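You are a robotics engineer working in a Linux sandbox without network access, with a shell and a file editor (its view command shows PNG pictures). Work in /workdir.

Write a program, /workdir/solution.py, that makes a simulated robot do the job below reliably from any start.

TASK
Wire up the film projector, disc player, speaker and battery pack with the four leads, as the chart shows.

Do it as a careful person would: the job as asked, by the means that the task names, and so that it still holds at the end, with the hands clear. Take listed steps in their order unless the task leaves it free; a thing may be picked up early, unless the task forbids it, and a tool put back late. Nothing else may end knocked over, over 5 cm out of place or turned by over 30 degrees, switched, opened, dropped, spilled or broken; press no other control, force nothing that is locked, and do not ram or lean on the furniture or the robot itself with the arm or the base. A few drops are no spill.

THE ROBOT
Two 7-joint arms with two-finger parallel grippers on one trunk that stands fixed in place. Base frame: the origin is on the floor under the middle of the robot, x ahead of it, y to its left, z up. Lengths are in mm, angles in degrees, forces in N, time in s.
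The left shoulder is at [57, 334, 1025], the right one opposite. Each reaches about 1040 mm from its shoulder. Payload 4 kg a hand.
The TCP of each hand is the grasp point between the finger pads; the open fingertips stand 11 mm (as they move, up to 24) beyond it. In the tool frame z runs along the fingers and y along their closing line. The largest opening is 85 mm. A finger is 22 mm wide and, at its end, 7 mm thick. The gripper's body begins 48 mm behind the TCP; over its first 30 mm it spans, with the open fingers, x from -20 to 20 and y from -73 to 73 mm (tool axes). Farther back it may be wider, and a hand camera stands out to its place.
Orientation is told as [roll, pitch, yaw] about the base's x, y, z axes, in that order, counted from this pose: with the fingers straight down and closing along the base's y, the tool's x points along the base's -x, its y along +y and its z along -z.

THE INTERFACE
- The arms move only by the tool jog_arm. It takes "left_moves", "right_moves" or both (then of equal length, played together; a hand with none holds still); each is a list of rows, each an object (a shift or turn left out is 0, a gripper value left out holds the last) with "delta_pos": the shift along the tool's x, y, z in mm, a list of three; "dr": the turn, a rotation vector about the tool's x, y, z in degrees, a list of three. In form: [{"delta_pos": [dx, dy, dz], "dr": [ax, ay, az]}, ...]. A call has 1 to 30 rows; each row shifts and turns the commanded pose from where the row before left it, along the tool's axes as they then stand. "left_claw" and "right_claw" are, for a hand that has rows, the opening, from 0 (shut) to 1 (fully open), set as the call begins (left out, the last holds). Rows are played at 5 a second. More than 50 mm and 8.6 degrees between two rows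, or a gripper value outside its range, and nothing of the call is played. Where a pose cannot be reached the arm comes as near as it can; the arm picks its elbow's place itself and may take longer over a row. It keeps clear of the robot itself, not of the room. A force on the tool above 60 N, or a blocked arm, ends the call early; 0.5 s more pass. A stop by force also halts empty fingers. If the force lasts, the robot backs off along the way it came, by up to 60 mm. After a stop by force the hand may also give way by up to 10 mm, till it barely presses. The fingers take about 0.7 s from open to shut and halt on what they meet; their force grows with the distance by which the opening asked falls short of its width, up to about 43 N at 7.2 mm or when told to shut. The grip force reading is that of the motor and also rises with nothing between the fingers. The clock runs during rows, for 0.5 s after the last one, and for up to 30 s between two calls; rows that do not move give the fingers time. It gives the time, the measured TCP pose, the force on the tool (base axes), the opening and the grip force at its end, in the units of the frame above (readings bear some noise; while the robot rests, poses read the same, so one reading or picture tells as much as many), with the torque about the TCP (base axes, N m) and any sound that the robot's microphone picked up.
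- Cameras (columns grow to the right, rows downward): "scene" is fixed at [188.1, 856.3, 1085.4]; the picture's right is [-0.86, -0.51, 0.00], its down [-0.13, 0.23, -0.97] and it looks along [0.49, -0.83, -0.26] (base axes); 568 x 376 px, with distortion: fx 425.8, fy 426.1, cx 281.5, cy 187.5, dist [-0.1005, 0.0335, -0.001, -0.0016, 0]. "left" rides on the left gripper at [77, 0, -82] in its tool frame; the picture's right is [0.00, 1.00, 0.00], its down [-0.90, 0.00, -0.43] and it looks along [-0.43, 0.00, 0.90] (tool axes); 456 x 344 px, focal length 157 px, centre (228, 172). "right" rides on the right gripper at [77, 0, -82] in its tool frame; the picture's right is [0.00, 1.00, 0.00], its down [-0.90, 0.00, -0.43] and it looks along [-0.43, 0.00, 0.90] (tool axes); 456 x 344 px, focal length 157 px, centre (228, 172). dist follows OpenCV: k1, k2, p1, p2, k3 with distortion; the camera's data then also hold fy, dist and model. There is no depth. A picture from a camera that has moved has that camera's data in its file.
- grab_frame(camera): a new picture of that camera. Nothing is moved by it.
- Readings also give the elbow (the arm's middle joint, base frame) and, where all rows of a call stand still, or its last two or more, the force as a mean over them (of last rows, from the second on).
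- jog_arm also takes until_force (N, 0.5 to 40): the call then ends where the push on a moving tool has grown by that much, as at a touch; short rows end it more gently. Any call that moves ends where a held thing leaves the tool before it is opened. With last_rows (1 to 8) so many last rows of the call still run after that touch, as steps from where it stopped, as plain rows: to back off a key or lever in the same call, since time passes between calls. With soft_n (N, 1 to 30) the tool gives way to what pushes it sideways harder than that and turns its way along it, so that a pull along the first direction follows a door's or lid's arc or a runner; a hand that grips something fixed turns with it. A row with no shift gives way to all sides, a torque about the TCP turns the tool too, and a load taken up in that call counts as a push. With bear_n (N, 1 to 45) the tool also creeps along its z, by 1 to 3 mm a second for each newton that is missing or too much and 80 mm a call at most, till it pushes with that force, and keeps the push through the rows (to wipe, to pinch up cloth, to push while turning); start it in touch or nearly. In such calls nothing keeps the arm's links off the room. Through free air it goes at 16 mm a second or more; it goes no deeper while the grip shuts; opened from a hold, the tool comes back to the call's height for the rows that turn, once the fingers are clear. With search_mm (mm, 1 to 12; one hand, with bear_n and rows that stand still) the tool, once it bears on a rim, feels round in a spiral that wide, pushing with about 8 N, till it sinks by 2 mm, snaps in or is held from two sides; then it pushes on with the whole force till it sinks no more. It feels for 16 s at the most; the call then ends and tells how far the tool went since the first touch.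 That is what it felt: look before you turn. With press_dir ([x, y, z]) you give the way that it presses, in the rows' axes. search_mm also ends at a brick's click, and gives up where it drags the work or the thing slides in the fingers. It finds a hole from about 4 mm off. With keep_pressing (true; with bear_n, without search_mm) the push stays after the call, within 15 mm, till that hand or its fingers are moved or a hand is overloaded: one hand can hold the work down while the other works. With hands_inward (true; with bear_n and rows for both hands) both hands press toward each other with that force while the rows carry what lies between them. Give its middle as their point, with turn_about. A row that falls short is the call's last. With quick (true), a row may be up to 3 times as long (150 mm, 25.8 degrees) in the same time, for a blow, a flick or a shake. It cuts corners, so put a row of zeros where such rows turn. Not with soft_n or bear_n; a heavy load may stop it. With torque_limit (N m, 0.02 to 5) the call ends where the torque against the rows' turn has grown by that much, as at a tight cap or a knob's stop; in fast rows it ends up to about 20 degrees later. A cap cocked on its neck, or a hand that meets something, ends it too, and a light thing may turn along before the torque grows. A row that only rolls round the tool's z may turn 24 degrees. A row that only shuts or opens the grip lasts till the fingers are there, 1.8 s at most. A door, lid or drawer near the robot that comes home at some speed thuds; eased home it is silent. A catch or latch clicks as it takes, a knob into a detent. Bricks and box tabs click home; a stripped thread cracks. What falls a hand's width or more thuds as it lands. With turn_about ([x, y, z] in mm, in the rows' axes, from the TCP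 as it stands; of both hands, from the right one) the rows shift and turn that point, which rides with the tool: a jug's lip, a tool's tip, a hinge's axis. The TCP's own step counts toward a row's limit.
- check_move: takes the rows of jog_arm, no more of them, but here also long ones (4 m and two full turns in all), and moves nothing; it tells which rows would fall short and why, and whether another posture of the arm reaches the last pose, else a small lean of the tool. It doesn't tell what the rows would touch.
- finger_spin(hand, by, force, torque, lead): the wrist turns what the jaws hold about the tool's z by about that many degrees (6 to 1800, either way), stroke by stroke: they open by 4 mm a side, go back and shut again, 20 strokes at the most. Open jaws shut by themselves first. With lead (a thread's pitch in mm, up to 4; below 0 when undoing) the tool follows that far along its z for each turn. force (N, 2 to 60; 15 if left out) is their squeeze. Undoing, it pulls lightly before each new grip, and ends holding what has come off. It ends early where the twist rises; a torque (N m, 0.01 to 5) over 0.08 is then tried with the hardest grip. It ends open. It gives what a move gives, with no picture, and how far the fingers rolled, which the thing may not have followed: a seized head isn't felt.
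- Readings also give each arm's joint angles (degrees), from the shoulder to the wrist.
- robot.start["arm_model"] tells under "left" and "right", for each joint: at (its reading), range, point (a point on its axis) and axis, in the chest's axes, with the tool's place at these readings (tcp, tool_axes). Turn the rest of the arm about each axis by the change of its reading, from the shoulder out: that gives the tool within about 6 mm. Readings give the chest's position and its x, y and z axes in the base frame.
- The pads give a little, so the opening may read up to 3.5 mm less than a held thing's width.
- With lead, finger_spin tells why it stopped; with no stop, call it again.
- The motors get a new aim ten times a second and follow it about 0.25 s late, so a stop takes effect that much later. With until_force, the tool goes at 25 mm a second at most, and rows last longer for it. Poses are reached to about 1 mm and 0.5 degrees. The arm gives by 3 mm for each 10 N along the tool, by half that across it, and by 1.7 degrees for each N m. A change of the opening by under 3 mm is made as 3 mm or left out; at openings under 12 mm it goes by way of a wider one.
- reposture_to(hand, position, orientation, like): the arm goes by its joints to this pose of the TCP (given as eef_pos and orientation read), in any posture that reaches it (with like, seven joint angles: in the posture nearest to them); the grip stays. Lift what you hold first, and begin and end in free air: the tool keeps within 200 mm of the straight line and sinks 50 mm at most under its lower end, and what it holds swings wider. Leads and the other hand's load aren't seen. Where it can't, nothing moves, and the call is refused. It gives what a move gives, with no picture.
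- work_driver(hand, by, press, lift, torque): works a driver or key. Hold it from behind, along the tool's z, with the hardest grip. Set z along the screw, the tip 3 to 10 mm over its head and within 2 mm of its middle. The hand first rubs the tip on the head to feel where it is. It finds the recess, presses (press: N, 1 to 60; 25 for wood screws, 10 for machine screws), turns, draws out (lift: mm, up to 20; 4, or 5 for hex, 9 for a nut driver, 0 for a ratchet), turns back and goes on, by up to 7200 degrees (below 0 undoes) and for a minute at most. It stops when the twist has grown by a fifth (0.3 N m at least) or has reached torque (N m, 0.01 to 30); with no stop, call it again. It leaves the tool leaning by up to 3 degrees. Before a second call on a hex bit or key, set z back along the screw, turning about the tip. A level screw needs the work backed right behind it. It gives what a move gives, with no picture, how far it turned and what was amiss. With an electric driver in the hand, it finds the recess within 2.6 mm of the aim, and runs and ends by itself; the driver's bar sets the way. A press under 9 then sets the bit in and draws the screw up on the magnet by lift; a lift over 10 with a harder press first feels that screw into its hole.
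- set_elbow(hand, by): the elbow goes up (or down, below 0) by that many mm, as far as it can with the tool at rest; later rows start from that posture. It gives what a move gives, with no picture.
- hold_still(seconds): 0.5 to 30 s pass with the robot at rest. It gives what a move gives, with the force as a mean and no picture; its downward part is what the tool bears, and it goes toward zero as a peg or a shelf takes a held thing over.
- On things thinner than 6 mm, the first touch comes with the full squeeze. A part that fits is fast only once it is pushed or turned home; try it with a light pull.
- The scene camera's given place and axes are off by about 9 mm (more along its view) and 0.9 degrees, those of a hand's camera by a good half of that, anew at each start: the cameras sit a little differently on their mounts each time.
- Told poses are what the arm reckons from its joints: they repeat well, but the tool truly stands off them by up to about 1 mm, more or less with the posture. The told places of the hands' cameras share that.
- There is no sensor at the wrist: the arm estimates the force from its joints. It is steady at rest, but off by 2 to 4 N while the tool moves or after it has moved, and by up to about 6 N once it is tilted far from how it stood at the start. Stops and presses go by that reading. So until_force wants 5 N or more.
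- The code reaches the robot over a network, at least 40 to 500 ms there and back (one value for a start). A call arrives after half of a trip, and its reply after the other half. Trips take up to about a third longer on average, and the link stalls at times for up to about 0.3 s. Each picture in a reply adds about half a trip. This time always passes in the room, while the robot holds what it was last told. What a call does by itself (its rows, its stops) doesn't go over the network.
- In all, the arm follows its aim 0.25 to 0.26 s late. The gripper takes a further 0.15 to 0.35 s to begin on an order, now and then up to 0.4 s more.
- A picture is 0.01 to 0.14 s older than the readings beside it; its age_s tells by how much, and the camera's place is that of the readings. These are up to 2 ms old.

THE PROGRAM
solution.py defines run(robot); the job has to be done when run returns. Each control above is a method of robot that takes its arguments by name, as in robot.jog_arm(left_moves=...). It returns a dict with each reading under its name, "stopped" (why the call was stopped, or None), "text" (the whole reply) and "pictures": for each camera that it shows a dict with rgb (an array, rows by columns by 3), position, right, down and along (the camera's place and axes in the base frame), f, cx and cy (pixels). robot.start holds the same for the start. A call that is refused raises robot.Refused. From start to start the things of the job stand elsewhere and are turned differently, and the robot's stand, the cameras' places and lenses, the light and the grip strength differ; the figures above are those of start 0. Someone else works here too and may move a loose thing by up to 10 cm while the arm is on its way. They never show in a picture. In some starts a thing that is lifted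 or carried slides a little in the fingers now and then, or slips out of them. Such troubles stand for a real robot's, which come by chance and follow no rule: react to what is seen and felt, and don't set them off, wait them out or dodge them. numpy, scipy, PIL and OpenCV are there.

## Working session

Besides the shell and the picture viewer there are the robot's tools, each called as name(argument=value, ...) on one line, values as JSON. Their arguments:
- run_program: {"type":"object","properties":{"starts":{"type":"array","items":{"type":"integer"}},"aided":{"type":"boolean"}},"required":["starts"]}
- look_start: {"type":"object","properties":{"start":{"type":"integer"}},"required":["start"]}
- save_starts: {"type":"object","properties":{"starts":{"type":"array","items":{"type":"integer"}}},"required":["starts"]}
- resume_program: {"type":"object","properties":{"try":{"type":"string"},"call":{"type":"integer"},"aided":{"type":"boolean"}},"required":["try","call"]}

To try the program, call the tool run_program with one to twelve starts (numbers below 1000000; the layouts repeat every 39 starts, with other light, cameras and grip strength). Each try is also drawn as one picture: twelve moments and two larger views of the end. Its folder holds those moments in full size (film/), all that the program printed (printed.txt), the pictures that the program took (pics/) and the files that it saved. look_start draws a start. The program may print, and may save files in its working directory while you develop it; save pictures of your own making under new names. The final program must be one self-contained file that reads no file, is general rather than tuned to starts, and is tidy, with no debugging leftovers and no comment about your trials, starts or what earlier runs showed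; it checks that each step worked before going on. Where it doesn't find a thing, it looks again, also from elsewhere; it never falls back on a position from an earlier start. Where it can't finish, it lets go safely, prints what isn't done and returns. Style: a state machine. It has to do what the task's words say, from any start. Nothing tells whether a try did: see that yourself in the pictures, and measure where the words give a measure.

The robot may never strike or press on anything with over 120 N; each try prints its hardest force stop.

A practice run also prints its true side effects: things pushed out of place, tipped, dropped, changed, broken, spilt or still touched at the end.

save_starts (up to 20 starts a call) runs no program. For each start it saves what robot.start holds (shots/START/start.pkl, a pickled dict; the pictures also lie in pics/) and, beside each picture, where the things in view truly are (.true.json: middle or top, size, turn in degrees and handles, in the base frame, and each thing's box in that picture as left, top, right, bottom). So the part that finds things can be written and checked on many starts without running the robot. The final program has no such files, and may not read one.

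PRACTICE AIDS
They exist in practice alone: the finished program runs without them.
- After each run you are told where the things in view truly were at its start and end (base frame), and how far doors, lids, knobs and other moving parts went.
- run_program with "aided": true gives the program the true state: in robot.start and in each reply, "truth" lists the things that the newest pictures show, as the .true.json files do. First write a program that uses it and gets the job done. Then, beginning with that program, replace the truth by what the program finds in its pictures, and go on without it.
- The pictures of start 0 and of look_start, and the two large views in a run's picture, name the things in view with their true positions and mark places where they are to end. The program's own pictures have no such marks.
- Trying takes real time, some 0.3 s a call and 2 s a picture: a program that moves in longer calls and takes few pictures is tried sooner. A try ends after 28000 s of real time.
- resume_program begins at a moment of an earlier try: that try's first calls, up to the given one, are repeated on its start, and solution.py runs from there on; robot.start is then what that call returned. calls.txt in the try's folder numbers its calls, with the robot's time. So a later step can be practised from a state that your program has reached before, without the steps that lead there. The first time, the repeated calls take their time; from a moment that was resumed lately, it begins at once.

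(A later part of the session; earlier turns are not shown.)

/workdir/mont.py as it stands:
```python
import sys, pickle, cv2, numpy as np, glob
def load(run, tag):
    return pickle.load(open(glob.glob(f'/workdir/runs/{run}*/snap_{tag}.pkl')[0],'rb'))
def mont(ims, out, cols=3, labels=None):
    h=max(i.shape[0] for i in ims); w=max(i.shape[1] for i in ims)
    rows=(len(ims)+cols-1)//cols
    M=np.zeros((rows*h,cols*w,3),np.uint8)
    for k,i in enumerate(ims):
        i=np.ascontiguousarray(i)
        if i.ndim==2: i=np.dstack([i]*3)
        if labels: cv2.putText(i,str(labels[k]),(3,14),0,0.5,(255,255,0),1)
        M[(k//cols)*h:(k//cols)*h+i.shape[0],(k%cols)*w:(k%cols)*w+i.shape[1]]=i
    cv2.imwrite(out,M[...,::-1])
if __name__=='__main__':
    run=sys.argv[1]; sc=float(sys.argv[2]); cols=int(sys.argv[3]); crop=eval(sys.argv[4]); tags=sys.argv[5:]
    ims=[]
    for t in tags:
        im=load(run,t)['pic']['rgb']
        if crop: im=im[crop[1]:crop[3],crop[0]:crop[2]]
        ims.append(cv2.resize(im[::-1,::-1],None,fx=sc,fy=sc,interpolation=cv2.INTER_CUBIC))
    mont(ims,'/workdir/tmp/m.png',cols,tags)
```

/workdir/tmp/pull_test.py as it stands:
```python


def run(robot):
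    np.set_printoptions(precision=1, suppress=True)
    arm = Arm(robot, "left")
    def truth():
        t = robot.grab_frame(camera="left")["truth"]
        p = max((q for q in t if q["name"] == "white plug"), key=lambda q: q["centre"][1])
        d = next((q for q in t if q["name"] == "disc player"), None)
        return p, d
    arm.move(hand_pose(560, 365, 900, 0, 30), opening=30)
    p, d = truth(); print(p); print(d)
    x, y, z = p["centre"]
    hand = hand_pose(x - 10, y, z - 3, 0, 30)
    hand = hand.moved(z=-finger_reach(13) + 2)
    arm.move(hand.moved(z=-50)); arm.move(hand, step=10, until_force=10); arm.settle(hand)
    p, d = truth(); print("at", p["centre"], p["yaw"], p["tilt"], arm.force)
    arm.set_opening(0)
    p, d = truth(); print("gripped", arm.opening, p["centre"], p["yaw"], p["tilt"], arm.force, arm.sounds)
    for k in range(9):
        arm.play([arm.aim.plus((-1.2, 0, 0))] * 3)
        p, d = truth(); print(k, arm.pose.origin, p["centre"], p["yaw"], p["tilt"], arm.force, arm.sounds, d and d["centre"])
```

View /workdir/tmp/m.png

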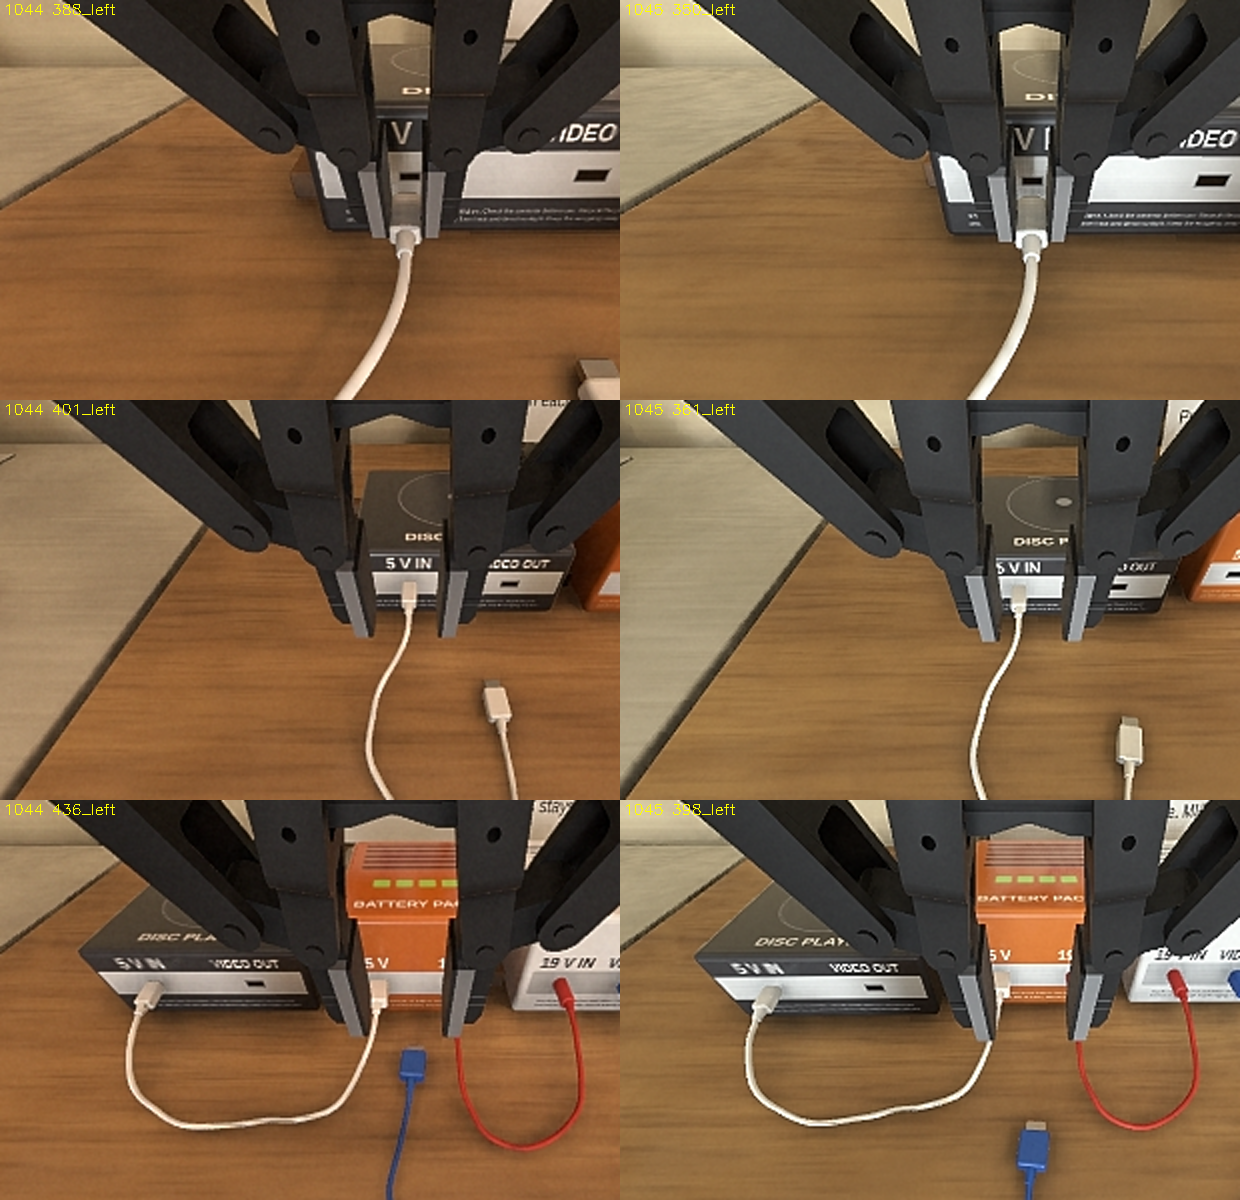

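```bash
cd /workdir && cat tmp/final_030.py tmp/pull_test.py > solution.py
```

```text
(no output)
```

resume_program(try="031_start1045", call=425, aided=true)

```text
start 1045: the program ran to its end; ended at 570 s after 27 calls; force stops 0; side effects: fp white lead a is still touched; picture: runs/033_start1045/film.png
truly, at the start (base frame, mm): white lead middle [435.0, 365.0, 741.0]; white plug middle [534.0, 424.0, 744.0], turned -97.0 degrees; white plug middle [519.0, 285.0, 745.0], turned -97.0 degrees; blue lead middle [429.0, -15.0, 735.0]; blue plug middle [516.0, 131.0, 746.0], turned -84.0 degrees; blue plug middle [549.0, -138.0, 747.0], turned -84.0 degrees; red lead middle [541.0, -131.0, 742.0]; red plug middle [626.0, -84.0, 746.0], turned -88.0 degrees; red plug middle [628.0, -174.0, 746.0], turned -88.0 degrees; green lead middle [451.0, -243.0, 742.0]; green plug middle [554.0, -241.0, 745.0], turned -118.0 degrees; green plug middle [508.0, -329.0, 745.0], turned -118.0 degrees; battery pack middle [760.0, 130.0, 788.0], turned -90.0 degrees; disc player middle [740.0, 322.0, 774.0], turned -89.0 degrees; film projector middle [771.0, -95.0, 788.0], turned -90.0 degrees
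truly, at the end (base frame, mm): white lead middle [578.0, 261.0, 758.0]; white plug middle [656.0, 362.0, 776.0], turned -89.0 degrees; white plug middle [665.0, 163.0, 776.0], turned -90.0 degrees; blue lead middle [575.0, 104.0, 753.0]; blue plug middle [661.0, 271.0, 776.0], turned -86.0 degrees; blue plug middle [665.0, -62.0, 776.0], turned -91.0 degrees; red lead middle [580.0, 50.0, 762.0]; red plug middle [666.0, 1.0, 776.0], turned -90.0 degrees; green lead middle [581.0, -250.0, 762.0]; green plug middle [667.0, -189.0, 776.0], turned -90.0 degrees; green plug middle [669.0, -315.0, 776.0], turned -90.0 degrees; disc player middle [754.0, 320.0, 774.0], turned -88.0 degrees; battery pack middle [760.0, 130.0, 788.0], turned -90.0 degrees
{'name': 'white plug', 'centre': [663.0, 364.0, 775.0], 'size': [13.0, 9.0, 44.0], 'yaw': -84.0, 'tilt': 92, 'foot_top_z': [770.0, 781.0]}
{'name': 'disc player', 'centre': [760.0, 322.0, 774.0], 'size': [190.0, 160.0, 68.0], 'yaw': -89.0, 'tilt': 0, 'foot_top_z': [740.0, 808.0]}
at [663.0, 364.0, 775.0] -84.0 92 [-0.1  0.4 -2.5]
gripped 13.1 [663.0, 366.0, 775.0] -88.0 91 [ 2.   1.6 -1.7] 
0 [642.3 365.6 791.1] [663.0, 366.0, 775.0] -88.0 92 [ 5.4  1.4 -1.9]  [760.0, 322.0, 774.0]
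1 [642.2 365.6 791.1] [663.0, 366.0, 775.0] -88.0 92 [ 7.1  1.2 -1.7]  [760.0, 322.0, 774.0]
2 [639.7 363.2 791.4] [660.0, 364.0, 776.0] -88.0 91 [ 5.4  1.3 -2.9]  [758.0, 321.0, 774.0]
3 [639.6 363.3 791.3] [660.0, 364.0, 775.0] -89.0 92 [ 5.9  1.5 -2.6]  [758.0, 321.0, 774.0]
4 [639.5 363.2 791.3] [660.0, 364.0, 775.0] -89.0 92 [ 8.2  1.7 -2.5]  [758.0, 321.0, 774.0]
5 [637.7 362.6 791.4] [658.0, 363.0, 776.0] -89.0 91 [ 7.2  2.2 -2.2]  [756.0, 321.0, 774.0]
6 [636.8 362.  791.2] [657.0, 362.0, 776.0] -89.0 91 [ 5.6  1.8 -3.7]  [755.0, 321.0, 774.0]
7 [635.6 361.8 791.3] [656.0, 362.0, 776.0] -89.0 91 [ 4.9  2.  -3.6]  [754.0, 320.0, 774.0]
8 [635.6 361.9 791.3] [656.0, 362.0, 776.0] -89.0 91 [ 6.3  1.6 -3.6]  [754.0, 320.0, 774.0]
```

```bash
cd /workdir && cp tmp/final_030.py solution.py && cmp solution.py runs/031_start1044/solution.py && echo restored
```

```text
restored
```

run_program(starts=[1050,1051,1052,1053,1054,1056,1058,1059])

```text
start 1050: the program ran to its end; ended at 634 s after 447 calls; force stops 0; side effects: none; picture: runs/034_start1050/film.png
truly, at the start (base frame, mm): white lead middle [407.0, 110.0, 738.0]; white plug middle [487.0, 193.0, 745.0], turned -81.0 degrees; white plug middle [510.0, 55.0, 745.0], turned -81.0 degrees; blue lead middle [465.0, 47.0, 743.0]; blue plug middle [620.0, 118.0, 746.0], turned -117.0 degrees; blue plug middle [496.0, -122.0, 746.0], turned -117.0 degrees; red lead middle [543.0, -169.0, 742.0]; red plug middle [632.0, -122.0, 746.0], turned -93.0 degrees; red plug middle [627.0, -211.0, 746.0], turned -93.0 degrees; green lead middle [516.0, -293.0, 742.0]; green plug middle [612.0, -257.0, 745.0], turned -98.0 degrees; green plug middle [598.0, -356.0, 745.0], turned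 -98.0 degrees; speaker middle [754.0, -413.0, 825.0], turned -90.0 degrees; battery pack middle [760.0, 30.0, 788.0], turned -90.0 degrees; film projector middle [771.0, -195.0, 788.0], turned -90.0 degrees; disc player middle [752.0, 223.0, 774.0], turned -91.0 degrees
truly, at the end (base frame, mm): white lead middle [584.0, 166.0, 759.0]; white plug middle [665.0, 268.0, 776.0], turned -90.0 degrees; white plug middle [666.0, 63.0, 776.0], turned -90.0 degrees; blue lead middle [580.0, 10.0, 753.0]; blue plug middle [665.0, 179.0, 776.0], turned -91.0 degrees; blue plug middle [666.0, -163.0, 776.0], turned -90.0 degrees; red lead middle [582.0, -56.0, 760.0]; red plug middle [667.0, -3.0, 776.0], turned -90.0 degrees; red plug middle [666.0, -99.0, 776.0], turned -90.0 degrees; green lead middle [577.0, -349.0, 763.0]; green plug middle [668.0, -289.0, 776.0], turned -90.0 degrees; green plug middle [662.0, -413.0, 776.0], turned -91.0 degrees; speaker middle [754.0, -413.0, 825.0], turned -90.0 degrees
19 V of the battery pack: plugged in
19 V IN of the film projector: plugged in
SOUND OUT of the film projector: plugged in
SOUND IN of the speaker: plugged in
VIDEO IN of the film projector: the plug is laid down to be taken anew
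VIDEO IN of the film projector: plugged in
VIDEO OUT of the disc player: the plug is moved out of the other leads' way
5 V of the battery pack: the plug is laid down to be taken anew
5 V of the battery pack: plugged in
5 V IN of the disc player: plugged in
VIDEO OUT of the disc player: plugged in
All four leads are plugged in.

start 1051: the program ran to its end; ended at 537 s after 402 calls; force stops 0; side effects: none; picture: runs/034_start1051/film.png
truly, at the start (base frame, mm): white lead middle [514.0, 333.0, 742.0]; white plug middle [577.0, 429.0, 744.0], turned -71.0 degrees; white plug middle [625.0, 298.0, 745.0], turned -71.0 degrees; blue lead middle [472.0, 33.0, 742.0]; blue plug middle [512.0, 199.0, 746.0], turned -66.0 degrees; blue plug middle [623.0, -47.0, 746.0], turned -66.0 degrees; red lead middle [502.0, -170.0, 742.0]; red plug middle [585.0, -119.0, 746.0], turned -86.0 degrees; red plug middle [591.0, -209.0, 746.0], turned -86.0 degrees; green lead middle [527.0, -345.0, 742.0]; green plug middle [601.0, -272.0, 745.0], turned -74.0 degrees; green plug middle [628.0, -369.0, 745.0], turned -74.0 degrees
truly, at the end (base frame, mm): white lead middle [583.0, 266.0, 758.0]; white plug middle [665.0, 365.0, 776.0], turned -90.0 degrees; white plug middle [665.0, 164.0, 776.0], turned -92.0 degrees; blue lead middle [578.0, 107.0, 753.0]; blue plug middle [666.0, 275.0, 776.0], turned -89.0 degrees; blue plug middle [666.0, -62.0, 776.0], turned -90.0 degrees; red lead middle [581.0, 51.0, 763.0]; red plug middle [665.0, 97.0, 776.0], turned -90.0 degrees; red plug middle [666.0, 1.0, 776.0], turned -90.0 degrees; green lead middle [581.0, -249.0, 762.0]; green plug middle [668.0, -189.0, 776.0], turned -90.0 degrees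; green plug middle [669.0, -315.0, 776.0], turned -91.0 degrees
19 V of the battery pack: plugged in
19 V IN of the film projector: plugged in
SOUND OUT of the film projector: plugged in
SOUND IN of the speaker: plugged in
VIDEO IN of the film projector: plugged in
VIDEO OUT of the disc player: the plug is moved out of the other leads' way
5 V IN of the disc player: plugged in
5 V of the battery pack: plugged in
VIDEO OUT of the disc player: plugged in
All four leads are plugged in.

start 1052: the program ran to its end; ended at 578 s after 463 calls; force stops 0; side effects: none; picture: runs/034_start1052/film.png
truly, at the start (base frame, mm): white lead middle [522.0, 286.0, 742.0]; white plug middle [621.0, 346.0, 744.0], turned -96.0 degrees; white plug middle [607.0, 207.0, 745.0], turned -96.0 degrees; blue lead middle [456.0, -14.0, 742.0]; blue plug middle [586.0, 96.0, 746.0], turned -102.0 degrees; blue plug middle [531.0, -168.0, 746.0], turned -102.0 degrees; red lead middle [513.0, -234.0, 742.0]; red plug middle [609.0, -216.0, 746.0], turned -107.0 degrees; red plug middle [583.0, -302.0, 746.0], turned -107.0 degrees; green lead middle [535.0, -509.0, 742.0]; green plug middle [595.0, -425.0, 745.0], turned -64.0 degrees; green plug middle [638.0, -515.0, 745.0], turned -64.0 degrees; speaker middle [752.0, -415.0, 825.0], turned -90.0 degrees; film projector middle [771.0, -195.0, 788.0], turned -90.0 degrees
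truly, at the end (base frame, mm): white lead middle [584.0, 164.0, 759.0]; white plug middle [665.0, 265.0, 776.0], turned -90.0 degrees; white plug middle [666.0, 63.0, 776.0], turned -89.0 degrees; blue lead middle [579.0, 7.0, 753.0]; blue plug middle [665.0, 175.0, 776.0], turned -90.0 degrees; blue plug middle [666.0, -164.0, 776.0], turned -90.0 degrees; red lead middle [581.0, -50.0, 760.0]; red plug middle [666.0, -3.0, 775.0], turned -90.0 degrees; red plug middle [666.0, -100.0, 776.0], turned -90.0 degrees; green lead middle [576.0, -348.0, 762.0]; green plug middle [668.0, -291.0, 776.0], turned -90.0 degrees; green plug middle [659.0, -415.0, 776.0], turned -90.0 degrees; speaker middle [752.0, -415.0, 825.0], turned -90.0 degrees; red hoop middle [645.0, 787.0, 750.0], turned -90.0 degrees
19 V of the battery pack: plugged in
19 V IN of the film projector: plugged in
SOUND OUT of the film projector: plugged in
SOUND IN of the speaker: plugged in
VIDEO IN of the film projector: plugged in
VIDEO OUT of the disc player: the plug is moved out of the other leads' way
5 V IN of the disc player: plugged in
5 V of the battery pack: the plug hasn't snapped home
5 V of the battery pack: pressed home
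VIDEO OUT of the disc player: plugged in
All four leads are plugged in.

start 1053: the program ran to its end; ended at 536 s after 409 calls; force stops 0; side effects: none; picture: runs/034_start1053/film.png
truly, at the start (base frame, mm): white lead middle [457.0, 356.0, 738.0]; white plug middle [537.0, 440.0, 745.0], turned -81.0 degrees; white plug middle [560.0, 301.0, 745.0], turned -81.0 degrees; blue lead middle [546.0, 33.0, 742.0]; blue plug middle [654.0, 166.0, 746.0], turned -91.0 degrees; blue plug middle [648.0, -104.0, 746.0], turned -91.0 degrees; red lead middle [589.0, 18.0, 742.0]; red plug middle [686.0, 27.0, 746.0], turned -113.0 degrees; red plug middle [651.0, -57.0, 746.0], turned -113.0 degrees; green lead middle [558.0, -234.0, 742.0]; green plug middle [654.0, -196.0, 745.0], turned -98.0 degrees; green plug middle [640.0, -295.0, 745.0], turned -98.0 degrees
truly, at the end (base frame, mm): white lead middle [632.0, 312.0, 757.0]; white plug middle [714.0, 411.0, 775.0], turned -85.0 degrees; white plug middle [715.0, 213.0, 776.0], turned -90.0 degrees; blue lead middle [628.0, 157.0, 754.0]; blue plug middle [716.0, 323.0, 776.0], turned -90.0 degrees; blue plug middle [716.0, -13.0, 776.0], turned -90.0 degrees; red lead middle [631.0, 101.0, 761.0]; red plug middle [716.0, 147.0, 776.0], turned -90.0 degrees; red plug middle [715.0, 50.0, 776.0], turned -90.0 degrees; green lead middle [629.0, -202.0, 763.0]; green plug middle [717.0, -140.0, 776.0], turned -90.0 degrees; green plug middle [717.0, -265.0, 776.0], turned -90.0 degrees
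VIDEO OUT of the disc player: the plug is moved out of the other leads' way
19 V of the battery pack: plugged in
19 V IN of the film projector: plugged in
SOUND IN of the speaker: plugged in
SOUND OUT of the film projector: plugged in
VIDEO IN of the film projector: plugged in
5 V IN of the disc player: plugged in
5 V of the battery pack: plugged in
VIDEO OUT of the disc player: plugged in
All four leads are plugged in.

start 1054: the program ran to its end; ended at 548 s after 399 calls; force stops 0; side effects: none; picture: runs/034_start1054/film.png
truly, at the start (base frame, mm): white lead middle [489.0, 321.0, 742.0]; white plug middle [580.0, 393.0, 744.0], turned -89.0 degrees; white plug middle [584.0, 253.0, 745.0], turned -89.0 degrees; blue lead middle [413.0, -26.0, 731.0]; blue plug middle [499.0, 121.0, 746.0], turned -84.0 degrees; blue plug middle [531.0, -147.0, 746.0], turned -83.0 degrees; red lead middle [512.0, -88.0, 742.0]; red plug middle [592.0, -31.0, 746.0], turned -82.0 degrees; red plug middle [604.0, -120.0, 746.0], turned -82.0 degrees; green lead middle [534.0, -345.0, 742.0]; green plug middle [629.0, -307.0, 745.0], turned -97.0 degrees; green plug middle [617.0, -406.0, 745.0], turned -97.0 degrees; speaker middle [760.0, -315.0, 825.0], turned -90.0 degrees; film projector middle [771.0, -95.0, 788.0], turned -90.0 degrees; battery pack middle [744.0, 128.0, 788.0], turned -89.0 degrees
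truly, at the end (base frame, mm): white lead middle [578.0, 269.0, 757.0]; white plug middle [665.0, 365.0, 776.0], turned -90.0 degrees; white plug middle [649.0, 160.0, 776.0], turned -90.0 degrees; blue lead middle [578.0, 110.0, 754.0]; blue plug middle [666.0, 275.0, 776.0], turned -90.0 degrees; blue plug middle [666.0, -63.0, 776.0], turned -90.0 degrees; red lead middle [574.0, 44.0, 762.0]; red plug middle [650.0, 94.0, 776.0], turned -89.0 degrees; red plug middle [667.0, 0.0, 776.0], turned -90.0 degrees; green lead middle [581.0, -250.0, 762.0]; green plug middle [668.0, -190.0, 776.0], turned -90.0 degrees; green plug middle [669.0, -315.0, 776.0], turned -90.0 degrees
19 V of the battery pack: plugged in
19 V IN of the film projector: plugged in
SOUND OUT of the film projector: plugged in
SOUND IN of the speaker: plugged in
VIDEO IN of the film projector: plugged in
5 V IN of the disc player: plugged in
5 V of the battery pack: plugged in
VIDEO OUT of the disc player: plugged in
All four leads are plugged in.

start 1056: the program ran to its end; ended at 577 s after 417 calls; force stops 0; side effects: none; picture: runs/034_start1056/film.png
truly, at the start (base frame, mm): white lead middle [494.0, 297.0, 742.0]; white plug middle [573.0, 381.0, 744.0], turned -80.0 degrees; white plug middle [597.0, 244.0, 745.0], turned -80.0 degrees; blue lead middle [425.0, 93.0, 735.0]; blue plug middle [569.0, 184.0, 746.0], turned -110.0 degrees; blue plug middle [478.0, -70.0, 746.0], turned -110.0 degrees; red lead middle [544.0, -161.0, 742.0]; red plug middle [639.0, -139.0, 746.0], turned -105.0 degrees; red plug middle [616.0, -226.0, 746.0], turned -105.0 degrees; green lead middle [487.0, -360.0, 742.0]; green plug middle [539.0, -271.0, 745.0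], turned -59.0 degrees; green plug middle [590.0, -357.0, 745.0], turned -59.0 degrees; battery pack middle [760.0, 130.0, 788.0], turned -90.0 degrees; speaker middle [760.0, -315.0, 825.0], turned -90.0 degrees; disc player middle [757.0, 322.0, 774.0], turned -91.0 degrees; film projector middle [771.0, -95.0, 788.0], turned -90.0 degrees
truly, at the end (base frame, mm): white lead middle [582.0, 263.0, 757.0]; white plug middle [664.0, 364.0, 775.0], turned -83.0 degrees; white plug middle [666.0, 164.0, 776.0], turned -91.0 degrees; blue lead middle [579.0, 109.0, 753.0]; blue plug middle [666.0, 277.0, 776.0], turned -91.0 degrees; blue plug middle [666.0, -62.0, 776.0], turned -90.0 degrees; red lead middle [580.0, 51.0, 761.0]; red plug middle [665.0, 98.0, 776.0], turned -90.0 degrees; red plug middle [665.0, 1.0, 776.0], turned -90.0 degrees; green lead middle [581.0, -249.0, 762.0]; green plug middle [668.0, -189.0, 776.0], turned -90.0 degrees; green plug middle [668.0, -315.0, 776.0], turned -90.0 degrees
19 V of the battery pack: plugged in
19 V IN of the film projector: plugged in
SOUND OUT of the film projector: plugged in
SOUND IN of the speaker: plugged in
VIDEO IN of the film projector: plugged in
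VIDEO OUT of the disc player: the plug is moved out of the other leads' way
5 V IN of the disc player: plugged in
5 V of the battery pack: plugged in
VIDEO OUT of the disc player: plugged in
All four leads are plugged in.

start 1058: the program ran to its end; ended at 508 s after 394 calls; force stops 0; side effects: none; picture: runs/034_start1058/film.png
truly, at the start (base frame, mm): white lead middle [463.0, 421.0, 742.0]; white plug middle [561.0, 482.0, 744.0], turned -95.0 degrees; white plug middle [550.0, 343.0, 745.0], turned -95.0 degrees; blue lead middle [416.0, 168.0, 731.0]; blue plug middle [541.0, 282.0, 746.0], turned -100.0 degrees; blue plug middle [492.0, 17.0, 746.0], turned -99.0 degrees; red lead middle [533.0, -38.0, 742.0]; red plug middle [628.0, -11.0, 746.0], turned -101.0 degrees; red plug middle [608.0, -99.0, 746.0], turned -101.0 degrees; green lead middle [455.0, -227.0, 742.0]; green plug middle [530.0, -157.0, 745.0], turned -76.0 degrees; green plug middle [555.0, -254.0, 745.0], turned -76.0 degrees; disc player middle [757.0, 422.0, 774.0], turned -92.0 degrees; battery pack middle [748.0, 232.0, 788.0], turned -91.0 degrees; speaker middle [760.0, -215.0, 825.0], turned -90.0 degrees
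truly, at the end (base frame, mm): white lead middle [578.0, 374.0, 757.0]; white plug middle [665.0, 466.0, 776.0], turned -90.0 degrees; white plug middle [654.0, 267.0, 776.0], turned -92.0 degrees; blue lead middle [578.0, 212.0, 753.0]; blue plug middle [666.0, 376.0, 776.0], turned -92.0 degrees; blue plug middle [665.0, 37.0, 776.0], turned -91.0 degrees; red lead middle [574.0, 149.0, 762.0]; red plug middle [652.0, 201.0, 776.0], turned -91.0 degrees; red plug middle [666.0, 100.0, 776.0], turned -90.0 degrees; green lead middle [580.0, -152.0, 764.0]; green plug middle [669.0, -90.0, 776.0], turned -90.0 degrees; green plug middle [667.0, -215.0, 776.0], turned -90.0 degrees; disc player middle [761.0, 421.0, 774.0], turned -90.0 degrees
19 V of the battery pack: plugged in
19 V IN of the film projector: plugged in
SOUND IN of the speaker: plugged in
SOUND OUT of the film projector: plugged in
VIDEO IN of the film projector: plugged in
VIDEO OUT of the disc player: the plug is moved out of the other leads' way
5 V IN of the disc player: plugged in
5 V of the battery pack: plugged in
VIDEO OUT of the disc player: plugged in
All four leads are plugged in.

start 1059: the program ran to its end; ended at 605 s after 461 calls; force stops 0; side effects: none; picture: runs/034_start1059/film.png
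truly, at the start (base frame, mm): white lead middle [456.0, 311.0, 742.0]; white plug middle [528.0, 402.0, 744.0], turned -76.0 degrees; white plug middle [564.0, 266.0, 745.0], turned -76.0 degrees; blue lead middle [468.0, 89.0, 742.0]; blue plug middle [584.0, 215.0, 746.0], turned -95.0 degrees; blue plug middle [562.0, -54.0, 746.0], turned -95.0 degrees; red lead middle [503.0, -145.0, 744.0]; red plug middle [596.0, -115.0, 746.0], turned -100.0 degrees; red plug middle [581.0, -203.0, 746.0], turned -100.0 degrees; green lead middle [533.0, -211.0, 742.0]; green plug middle [627.0, -169.0, 745.0], turned -95.0 degrees; green plug middle [619.0, -269.0, 745.0], turned -95.0 degrees; film projector middle [771.0, -95.0, 788.0], turned -90.0 degrees; battery pack middle [760.0, 130.0, 788.0], turned -90.0 degrees; speaker middle [760.0, -315.0, 825.0], turned -90.0 degrees
truly, at the end (base frame, mm): white lead middle [583.0, 263.0, 757.0]; white plug middle [665.0, 365.0, 776.0], turned -90.0 degrees; white plug middle [666.0, 164.0, 776.0], turned -92.0 degrees; blue lead middle [578.0, 108.0, 753.0]; blue plug middle [666.0, 275.0, 776.0], turned -90.0 degrees; blue plug middle [666.0, -62.0, 776.0], turned -91.0 degrees; red lead middle [581.0, 48.0, 761.0]; red plug middle [667.0, 97.0, 776.0], turned -90.0 degrees; red plug middle [666.0, 0.0, 776.0], turned -89.0 degrees; green lead middle [580.0, -251.0, 764.0]; green plug middle [668.0, -190.0, 776.0], turned -90.0 degrees; green plug middle [669.0, -315.0, 776.0], turned -90.0 degrees
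19 V of the battery pack: plugged in
19 V IN of the film projector: the plug hasn't snapped home
19 V IN of the film projector: pressed home
SOUND OUT of the film projector: plugged in
SOUND IN of the speaker: plugged in
VIDEO IN of the film projector: plugged in
VIDEO OUT of the disc player: the plug is moved out of the other leads' way
5 V of the battery pack: plugged in
5 V IN of the disc player: plugged in
VIDEO OUT of the disc player: plugged in
All four leads are plugged in.
```

run_program(starts=[1062,1063,1064,1069,1070,1072,1074])

```text
start 1062: the program ran to its end; ended at 601 s after 428 calls; force stops 0; side effects: none; picture: runs/035_start1062/film.png
truly, at the start (base frame, mm): white lead middle [412.0, 300.0, 739.0]; white plug middle [485.0, 389.0, 744.0], turned -77.0 degrees; white plug middle [518.0, 253.0, 745.0], turned -77.0 degrees; blue lead middle [447.0, 96.0, 740.0]; blue plug middle [580.0, 203.0, 746.0], turned -103.0 degrees; blue plug middle [518.0, -59.0, 746.0], turned -103.0 degrees; red lead middle [512.0, -134.0, 742.0]; red plug middle [607.0, -110.0, 746.0], turned -103.0 degrees; red plug middle [586.0, -197.0, 746.0], turned -103.0 degrees; green lead middle [483.0, -313.0, 742.0]; green plug middle [572.0, -261.0, 745.0], turned -89.0 degrees; green plug middle [575.0, -361.0, 745.0], turned -89.0 degrees; battery pack middle [760.0, 130.0, 788.0], turned -90.0 degrees
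truly, at the end (base frame, mm): white lead middle [582.0, 264.0, 757.0]; white plug middle [665.0, 362.0, 776.0], turned -89.0 degrees; white plug middle [665.0, 163.0, 775.0], turned -91.0 degrees; blue lead middle [578.0, 107.0, 753.0]; blue plug middle [666.0, 273.0, 776.0], turned -90.0 degrees; blue plug middle [666.0, -62.0, 776.0], turned -90.0 degrees; red lead middle [581.0, 50.0, 762.0]; red plug middle [665.0, 97.0, 776.0], turned -90.0 degrees; red plug middle [666.0, 0.0, 776.0], turned -90.0 degrees; green lead middle [581.0, -248.0, 762.0]; green plug middle [669.0, -190.0, 776.0], turned -90.0 degrees; green plug middle [668.0, -315.0, 776.0], turned -91.0 degrees
19 V of the battery pack: plugged in
19 V IN of the film projector: plugged in
SOUND OUT of the film projector: plugged in
SOUND IN of the speaker: plugged in
VIDEO IN of the film projector: plugged in
VIDEO OUT of the disc player: the plug is moved out of the other leads' way
5 V IN of the disc player: plugged in
5 V of the battery pack: plugged in
VIDEO OUT of the disc player: plugged in
All four leads are plugged in.

start 1063: the program ran to its end; ended at 612 s after 425 calls; force stops 0; side effects: none; picture: runs/035_start1063/film.png
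truly, at the start (base frame, mm): white lead middle [508.0, 350.0, 742.0]; white plug middle [599.0, 422.0, 744.0], turned -89.0 degrees; white plug middle [602.0, 282.0, 745.0], turned -89.0 degrees; blue lead middle [482.0, 69.0, 742.0]; blue plug middle [591.0, 200.0, 746.0], turned -92.0 degrees; blue plug middle [583.0, -70.0, 746.0], turned -92.0 degrees; red lead middle [484.0, -171.0, 742.0]; red plug middle [565.0, -117.0, 746.0], turned -84.0 degrees; red plug middle [575.0, -206.0, 746.0], turned -84.0 degrees; green lead middle [505.0, -280.0, 742.0]; green plug middle [607.0, -262.0, 745.0], turned -109.0 degrees; green plug middle [574.0, -357.0, 745.0], turned -109.0 degrees; battery pack middle [760.0, 130.0, 788.0], turned -90.0 degrees; disc player middle [760.0, 320.0, 774.0], turned -90.0 degrees; film projector middle [771.0, -95.0, 788.0], turned -90.0 degrees
truly, at the end (base frame, mm): white lead middle [582.0, 265.0, 757.0]; white plug middle [664.0, 365.0, 775.0], turned -88.0 degrees; white plug middle [665.0, 164.0, 776.0], turned -91.0 degrees; blue lead middle [579.0, 109.0, 753.0]; blue plug middle [666.0, 276.0, 776.0], turned -91.0 degrees; blue plug middle [666.0, -63.0, 776.0], turned -90.0 degrees; red lead middle [581.0, 51.0, 762.0]; red plug middle [665.0, 97.0, 776.0], turned -90.0 degrees; red plug middle [666.0, 0.0, 776.0], turned -89.0 degrees; green lead middle [581.0, -249.0, 761.0]; green plug middle [669.0, -190.0, 776.0], turned -90.0 degrees; green plug middle [668.0, -315.0, 776.0], turned -90.0 degrees
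19 V of the battery pack: plugged in
19 V IN of the film projector: plugged in
SOUND OUT of the film projector: plugged in
SOUND IN of the speaker: plugged in
VIDEO IN of the film projector: plugged in
VIDEO OUT of the disc player: the plug is moved out of the other leads' way
5 V IN of the disc player: plugged in
5 V of the battery pack: plugged in
VIDEO OUT of the disc player: plugged in
All four leads are plugged in.

start 1064: the program ran to its end; ended at 657 s after 392 calls; force stops 0; side effects: none; picture: runs/035_start1064/film.png
truly, at the start (base frame, mm): white lead middle [498.0, 437.0, 742.0]; white plug middle [614.0, 440.0, 744.0], turned -126.0 degrees; white plug middle [533.0, 326.0, 745.0], turned -126.0 degrees; blue lead middle [478.0, 110.0, 742.0]; blue plug middle [619.0, 207.0, 746.0], turned -108.0 degrees; blue plug middle [538.0, -50.0, 746.0], turned -108.0 degrees; red lead middle [513.0, -148.0, 742.0]; red plug middle [598.0, -101.0, 746.0], turned -89.0 degrees; red plug middle [600.0, -191.0, 746.0], turned -89.0 degrees; green lead middle [464.0, -279.0, 742.0]; green plug middle [564.0, -253.0, 745.0], turned -104.0 degrees; green plug middle [539.0, -349.0, 745.0], turned -104.0 degrees; battery pack middle [760.0, 130.0, 788.0], turned -90.0 degrees; speaker middle [760.0, -315.0, 825.0], turned -90.0 degrees; disc player middle [760.0, 320.0, 774.0], turned -90.0 degrees; film projector middle [771.0, -95.0, 788.0], turned -90.0 degrees
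truly, at the end (base frame, mm): white lead middle [583.0, 266.0, 758.0]; white plug middle [665.0, 365.0, 776.0], turned -89.0 degrees; white plug middle [664.0, 163.0, 776.0], turned -91.0 degrees; blue lead middle [579.0, 108.0, 753.0]; blue plug middle [666.0, 275.0, 776.0], turned -90.0 degrees; blue plug middle [666.0, -63.0, 776.0], turned -90.0 degrees; red lead middle [580.0, 50.0, 762.0]; red plug middle [664.0, 97.0, 776.0], turned -90.0 degrees; red plug middle [665.0, 0.0, 776.0], turned -90.0 degrees; green lead middle [581.0, -250.0, 762.0]; green plug middle [669.0, -190.0, 776.0], turned -90.0 degrees; green plug middle [668.0, -315.0, 776.0], turned -90.0 degrees; speaker middle [760.0, -315.0, 825.0], turned -90.0 degrees
19 V of the battery pack: plugged in
19 V IN of the film projector: plugged in
SOUND OUT of the film projector: plugged in
SOUND IN of the speaker: plugged in
VIDEO IN of the film projector: plugged in
VIDEO OUT of the disc player: the plug is moved out of the other leads' way
5 V IN of the disc player: plugged in
5 V of the battery pack: plugged in
VIDEO OUT of the disc player: plugged in
All four leads are plugged in.

start 1069: the program ran to its end; ended at 642 s after 453 calls; force stops 0; side effects: none; picture: runs/035_start1069/film.png
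truly, at the start (base frame, mm): white lead middle [585.0, 305.0, 742.0]; white plug middle [681.0, 370.0, 744.0], turned -93.0 degrees; white plug middle [674.0, 230.0, 745.0], turned -93.0 degrees; blue lead middle [531.0, -28.0, 743.0]; blue plug middle [613.0, 122.0, 746.0], turned -81.0 degrees; blue plug middle [655.0, -145.0, 746.0], turned -81.0 degrees; red lead middle [573.0, -158.0, 742.0]; red plug middle [656.0, -108.0, 746.0], turned -87.0 degrees; red plug middle [662.0, -198.0, 746.0], turned -87.0 degrees; green lead middle [568.0, -397.0, 742.0]; green plug middle [654.0, -340.0, 745.0], turned -86.0 degrees; green plug middle [662.0, -440.0, 745.0], turned -86.0 degrees; battery pack middle [786.0, 28.0, 788.0], turned -86.0 degrees; disc player middle [810.0, 220.0, 774.0], turned -90.0 degrees; speaker middle [810.0, -415.0, 825.0], turned -90.0 degrees
truly, at the end (base frame, mm): white lead middle [625.0, 167.0, 757.0]; white plug middle [715.0, 265.0, 776.0], turned -90.0 degrees; white plug middle [690.0, 56.0, 776.0], turned -87.0 degrees; blue lead middle [627.0, 11.0, 754.0]; blue plug middle [716.0, 175.0, 776.0], turned -90.0 degrees; blue plug middle [716.0, -162.0, 776.0], turned -90.0 degrees; red lead middle [620.0, -62.0, 763.0]; red plug middle [694.0, -10.0, 776.0], turned -86.0 degrees; red plug middle [717.0, -99.0, 776.0], turned -89.0 degrees; green lead middle [631.0, -352.0, 763.0]; green plug middle [719.0, -289.0, 776.0], turned -90.0 degrees; green plug middle [718.0, -415.0, 776.0], turned -90.0 degrees; red hoop middle [695.0, 787.0, 750.0], turned -90.0 degrees; speaker middle [811.0, -415.0, 825.0], turned -90.0 degrees
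VIDEO IN of the film projector: the plug is moved out of the other leads' way
19 V of the battery pack: plugged in
19 V IN of the film projector: plugged in
SOUND IN of the speaker: plugged in
SOUND OUT of the film projector: plugged in
VIDEO IN of the film projector: plugged in
VIDEO OUT of the disc player: the plug is moved out of the other leads' way
5 V of the battery pack: plugged in
5 V IN of the disc player: plugged in
VIDEO OUT of the disc player: plugged in
All four leads are plugged in.

start 1070: the program ran to its end; ended at 660 s after 458 calls; force stops 0; side effects: none; picture: runs/035_start1070/film.png
truly, at the start (base frame, mm): white lead middle [512.0, 411.0, 742.0]; white plug middle [622.0, 445.0, 744.0], turned -110.0 degrees; white plug middle [576.0, 313.0, 745.0], turned -110.0 degrees; blue lead middle [495.0, 106.0, 739.0]; blue plug middle [582.0, 254.0, 746.0], turned -83.0 degrees; blue plug middle [616.0, -14.0, 746.0], turned -83.0 degrees; red lead middle [598.0, -69.0, 742.0]; red plug middle [685.0, -16.0, 746.0], turned -92.0 degrees; red plug middle [681.0, -106.0, 746.0], turned -92.0 degrees; green lead middle [556.0, -218.0, 742.0]; green plug middle [658.0, -202.0, 745.0], turned -110.0 degrees; green plug middle [623.0, -296.0, 745.0], turned -110.0 degrees; speaker middle [810.0, -265.0, 825.0], turned -90.0 degrees; battery pack middle [796.0, 178.0, 788.0], turned -89.0 degrees; film projector middle [821.0, -45.0, 788.0], turned -90.0 degrees
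truly, at the end (base frame, mm): white lead middle [632.0, 314.0, 758.0]; white plug middle [715.0, 415.0, 776.0], turned -90.0 degrees; white plug middle [709.0, 209.0, 776.0], turned -88.0 degrees; blue lead middle [628.0, 159.0, 753.0]; blue plug middle [716.0, 325.0, 776.0], turned -91.0 degrees; blue plug middle [715.0, -13.0, 776.0], turned -91.0 degrees; red lead middle [629.0, 84.0, 759.0]; red plug middle [711.0, 143.0, 775.0], turned -88.0 degrees; red plug middle [715.0, 50.0, 775.0], turned -89.0 degrees; green lead middle [631.0, -199.0, 762.0]; green plug middle [718.0, -140.0, 776.0], turned -90.0 degrees
VIDEO IN of the film projector: the plug is moved out of the other leads' way
19 V of the battery pack: plugged in
19 V IN of the film projector: plugged in
SOUND OUT of the film projector: plugged in
SOUND IN of the speaker: plugged in
VIDEO IN of the film projector: the plug is laid down to be taken anew
VIDEO IN of the film projector: plugged in
VIDEO OUT of the disc player: the plug is moved out of the other leads' way
5 V IN of the disc player: plugged in
5 V of the battery pack: plugged in
VIDEO OUT of the disc player: plugged in
All four leads are plugged in.

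start 1072: the program ran to its end; ended at 714 s after 435 calls; force stops 0; side effects: none; picture: runs/035_start1072/film.png
truly, at the start (base frame, mm): white lead middle [532.0, 381.0, 742.0]; white plug middle [614.0, 463.0, 744.0], turned -82.0 degrees; white plug middle [634.0, 324.0, 745.0], turned -82.0 degrees; blue lead middle [424.0, 70.0, 733.0]; blue plug middle [546.0, 189.0, 746.0], turned -98.0 degrees; blue plug middle [507.0, -79.0, 746.0], turned -98.0 degrees; red lead middle [529.0, -187.0, 742.0]; red plug middle [605.0, -132.0, 746.0], turned -78.0 degrees; red plug middle [624.0, -220.0, 746.0], turned -78.0 degrees; green lead middle [435.0, -271.0, 742.0]; green plug middle [533.0, -237.0, 745.0], turned -99.0 degrees; green plug middle [516.0, -335.0, 745.0], turned -99.0 degrees; battery pack middle [760.0, 130.0, 788.0], turned -90.0 degrees; disc player middle [760.0, 320.0, 774.0], turned -90.0 degrees; speaker middle [739.0, -313.0, 825.0], turned -90.0 degrees
truly, at the end (base frame, mm): white lead middle [583.0, 263.0, 757.0]; white plug middle [665.0, 365.0, 776.0], turned -90.0 degrees; white plug middle [665.0, 163.0, 776.0], turned -90.0 degrees; blue lead middle [579.0, 108.0, 754.0]; blue plug middle [666.0, 275.0, 776.0], turned -90.0 degrees; blue plug middle [666.0, -63.0, 776.0], turned -90.0 degrees; red lead middle [582.0, 55.0, 761.0]; red plug middle [666.0, 97.0, 775.0], turned -90.0 degrees; red plug middle [667.0, 0.0, 776.0], turned -90.0 degrees; green lead middle [570.0, -243.0, 762.0]; green plug middle [668.0, -190.0, 776.0], turned -90.0 degrees; green plug middle [646.0, -313.0, 776.0], turned -90.0 degrees; speaker middle [739.0, -313.0, 825.0], turned -90.0 degrees
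SOUND IN of the speaker: the plug is moved out of the other leads' way
19 V of the battery pack: plugged in
19 V IN of the film projector: plugged in
SOUND OUT of the film projector: plugged in
SOUND IN of the speaker: plugged in
VIDEO IN of the film projector: plugged in
VIDEO OUT of the disc player: the plug is moved out of the other leads' way
5 V of the battery pack: plugged in
5 V IN of the disc player: plugged in
VIDEO OUT of the disc player: plugged in
All four leads are plugged in.

start 1074: the program ran to its end; ended at 581 s after 433 calls; force stops 0; side effects: none; picture: runs/035_start1074/film.png
truly, at the start (base frame, mm): white lead middle [480.0, 313.0, 742.0]; white plug middle [535.0, 415.0, 744.0], turned -66.0 degrees; white plug middle [594.0, 288.0, 745.0], turned -66.0 degrees; blue lead middle [499.0, 73.0, 742.0]; blue plug middle [573.0, 227.0, 746.0], turned -78.0 degrees; blue plug middle [631.0, -37.0, 746.0], turned -78.0 degrees; red lead middle [517.0, -147.0, 742.0]; red plug middle [614.0, -133.0, 746.0], turned -109.0 degrees; red plug middle [584.0, -218.0, 746.0], turned -109.0 degrees; green lead middle [489.0, -327.0, 742.0]; green plug middle [570.0, -263.0, 745.0], turned -81.0 degrees; green plug middle [587.0, -362.0, 745.0], turned -81.0 degrees; speaker middle [751.0, -317.0, 825.0], turned -89.0 degrees; battery pack middle [748.0, 132.0, 788.0], turned -92.0 degrees; disc player middle [740.0, 321.0, 774.0], turned -92.0 degrees; film projector middle [771.0, -95.0, 788.0], turned -90.0 degrees
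truly, at the end (base frame, mm): white lead middle [577.0, 272.0, 756.0]; white plug middle [665.0, 365.0, 776.0], turned -90.0 degrees; white plug middle [654.0, 169.0, 776.0], turned -93.0 degrees; blue lead middle [576.0, 109.0, 753.0]; blue plug middle [665.0, 274.0, 776.0], turned -88.0 degrees; blue plug middle [666.0, -63.0, 775.0], turned -91.0 degrees; red lead middle [575.0, 50.0, 762.0]; red plug middle [652.0, 102.0, 776.0], turned -91.0 degrees; red plug middle [666.0, 0.0, 776.0], turned -90.0 degrees; green lead middle [578.0, -253.0, 764.0]; green plug middle [668.0, -190.0, 776.0], turned -90.0 degrees; green plug middle [662.0, -318.0, 776.0], turned -89.0 degrees; speaker middle [755.0, -317.0, 825.0], turned -89.0 degrees
19 V of the battery pack: plugged in
19 V IN of the film projector: plugged in
SOUND IN of the speaker: plugged in
SOUND OUT of the film projector: plugged in
VIDEO IN of the film projector: plugged in
VIDEO OUT of the disc player: the plug is moved out of the other leads' way
5 V IN of the disc player: plugged in
5 V of the battery pack: plugged in
VIDEO OUT of the disc player: plugged in
All four leads are plugged in.
```

```bash
cd /workdir && cmp solution.py runs/035_start1074/solution.py && echo same && cat runs/03[0145]_start*/printed.txt | sed 's/^[^:]*: //' | sort | uniq -c | sort -rn; for k in "missed the hole" "slid in" "slipped out" "hasn't snapped"; do echo "$k: $(grep -l "$k" runs/03[0145]_start*/printed.txt | cut -d/ -f2 | tr '\n' ' ')"; done; python - <<'EOF'
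import cv2, glob, numpy as np
from mont import mont
R=['034_start1056','034_start1058','034_start1059']+[f'035_start{n}' for n in (1062,1063,1064,1069,1070,1072,1074)]
ims=[];lab=[]
for r in R:
    P=sorted(glob.glob(f'runs/{r}/pics/*.png'))[-12:]
    for k in (9,6,2,0):
        im=cv2.imread(P[k])[...,::-1][::-1,::-1]
        ims.append(cv2.resize(im[120:215,118:338],None,fx=1.6,fy=1.6,interpolation=cv2.INTER_CUBIC)); lab.append(r[-4:])
mont(ims,'tmp/m.png',4,lab)
EOF
```

```text
same
    308 plugged in
     47 the plug is moved out of the other leads' way
     39 All four leads are plugged in.
     13 the plug is laid down to be taken anew
      4 the plug hasn't snapped home
      4 pressed home
      2 the plug has missed the hole
      1 the plug has slipped out of the fingers
      1 the plug has slid in the fingers
missed the hole: 030_start1016 030_start1032 
slid in: 030_start1032 
slipped out: 030_start1034 
hasn't snapped: 031_start1039 031_start1048 034_start1052 034_start1059 
```

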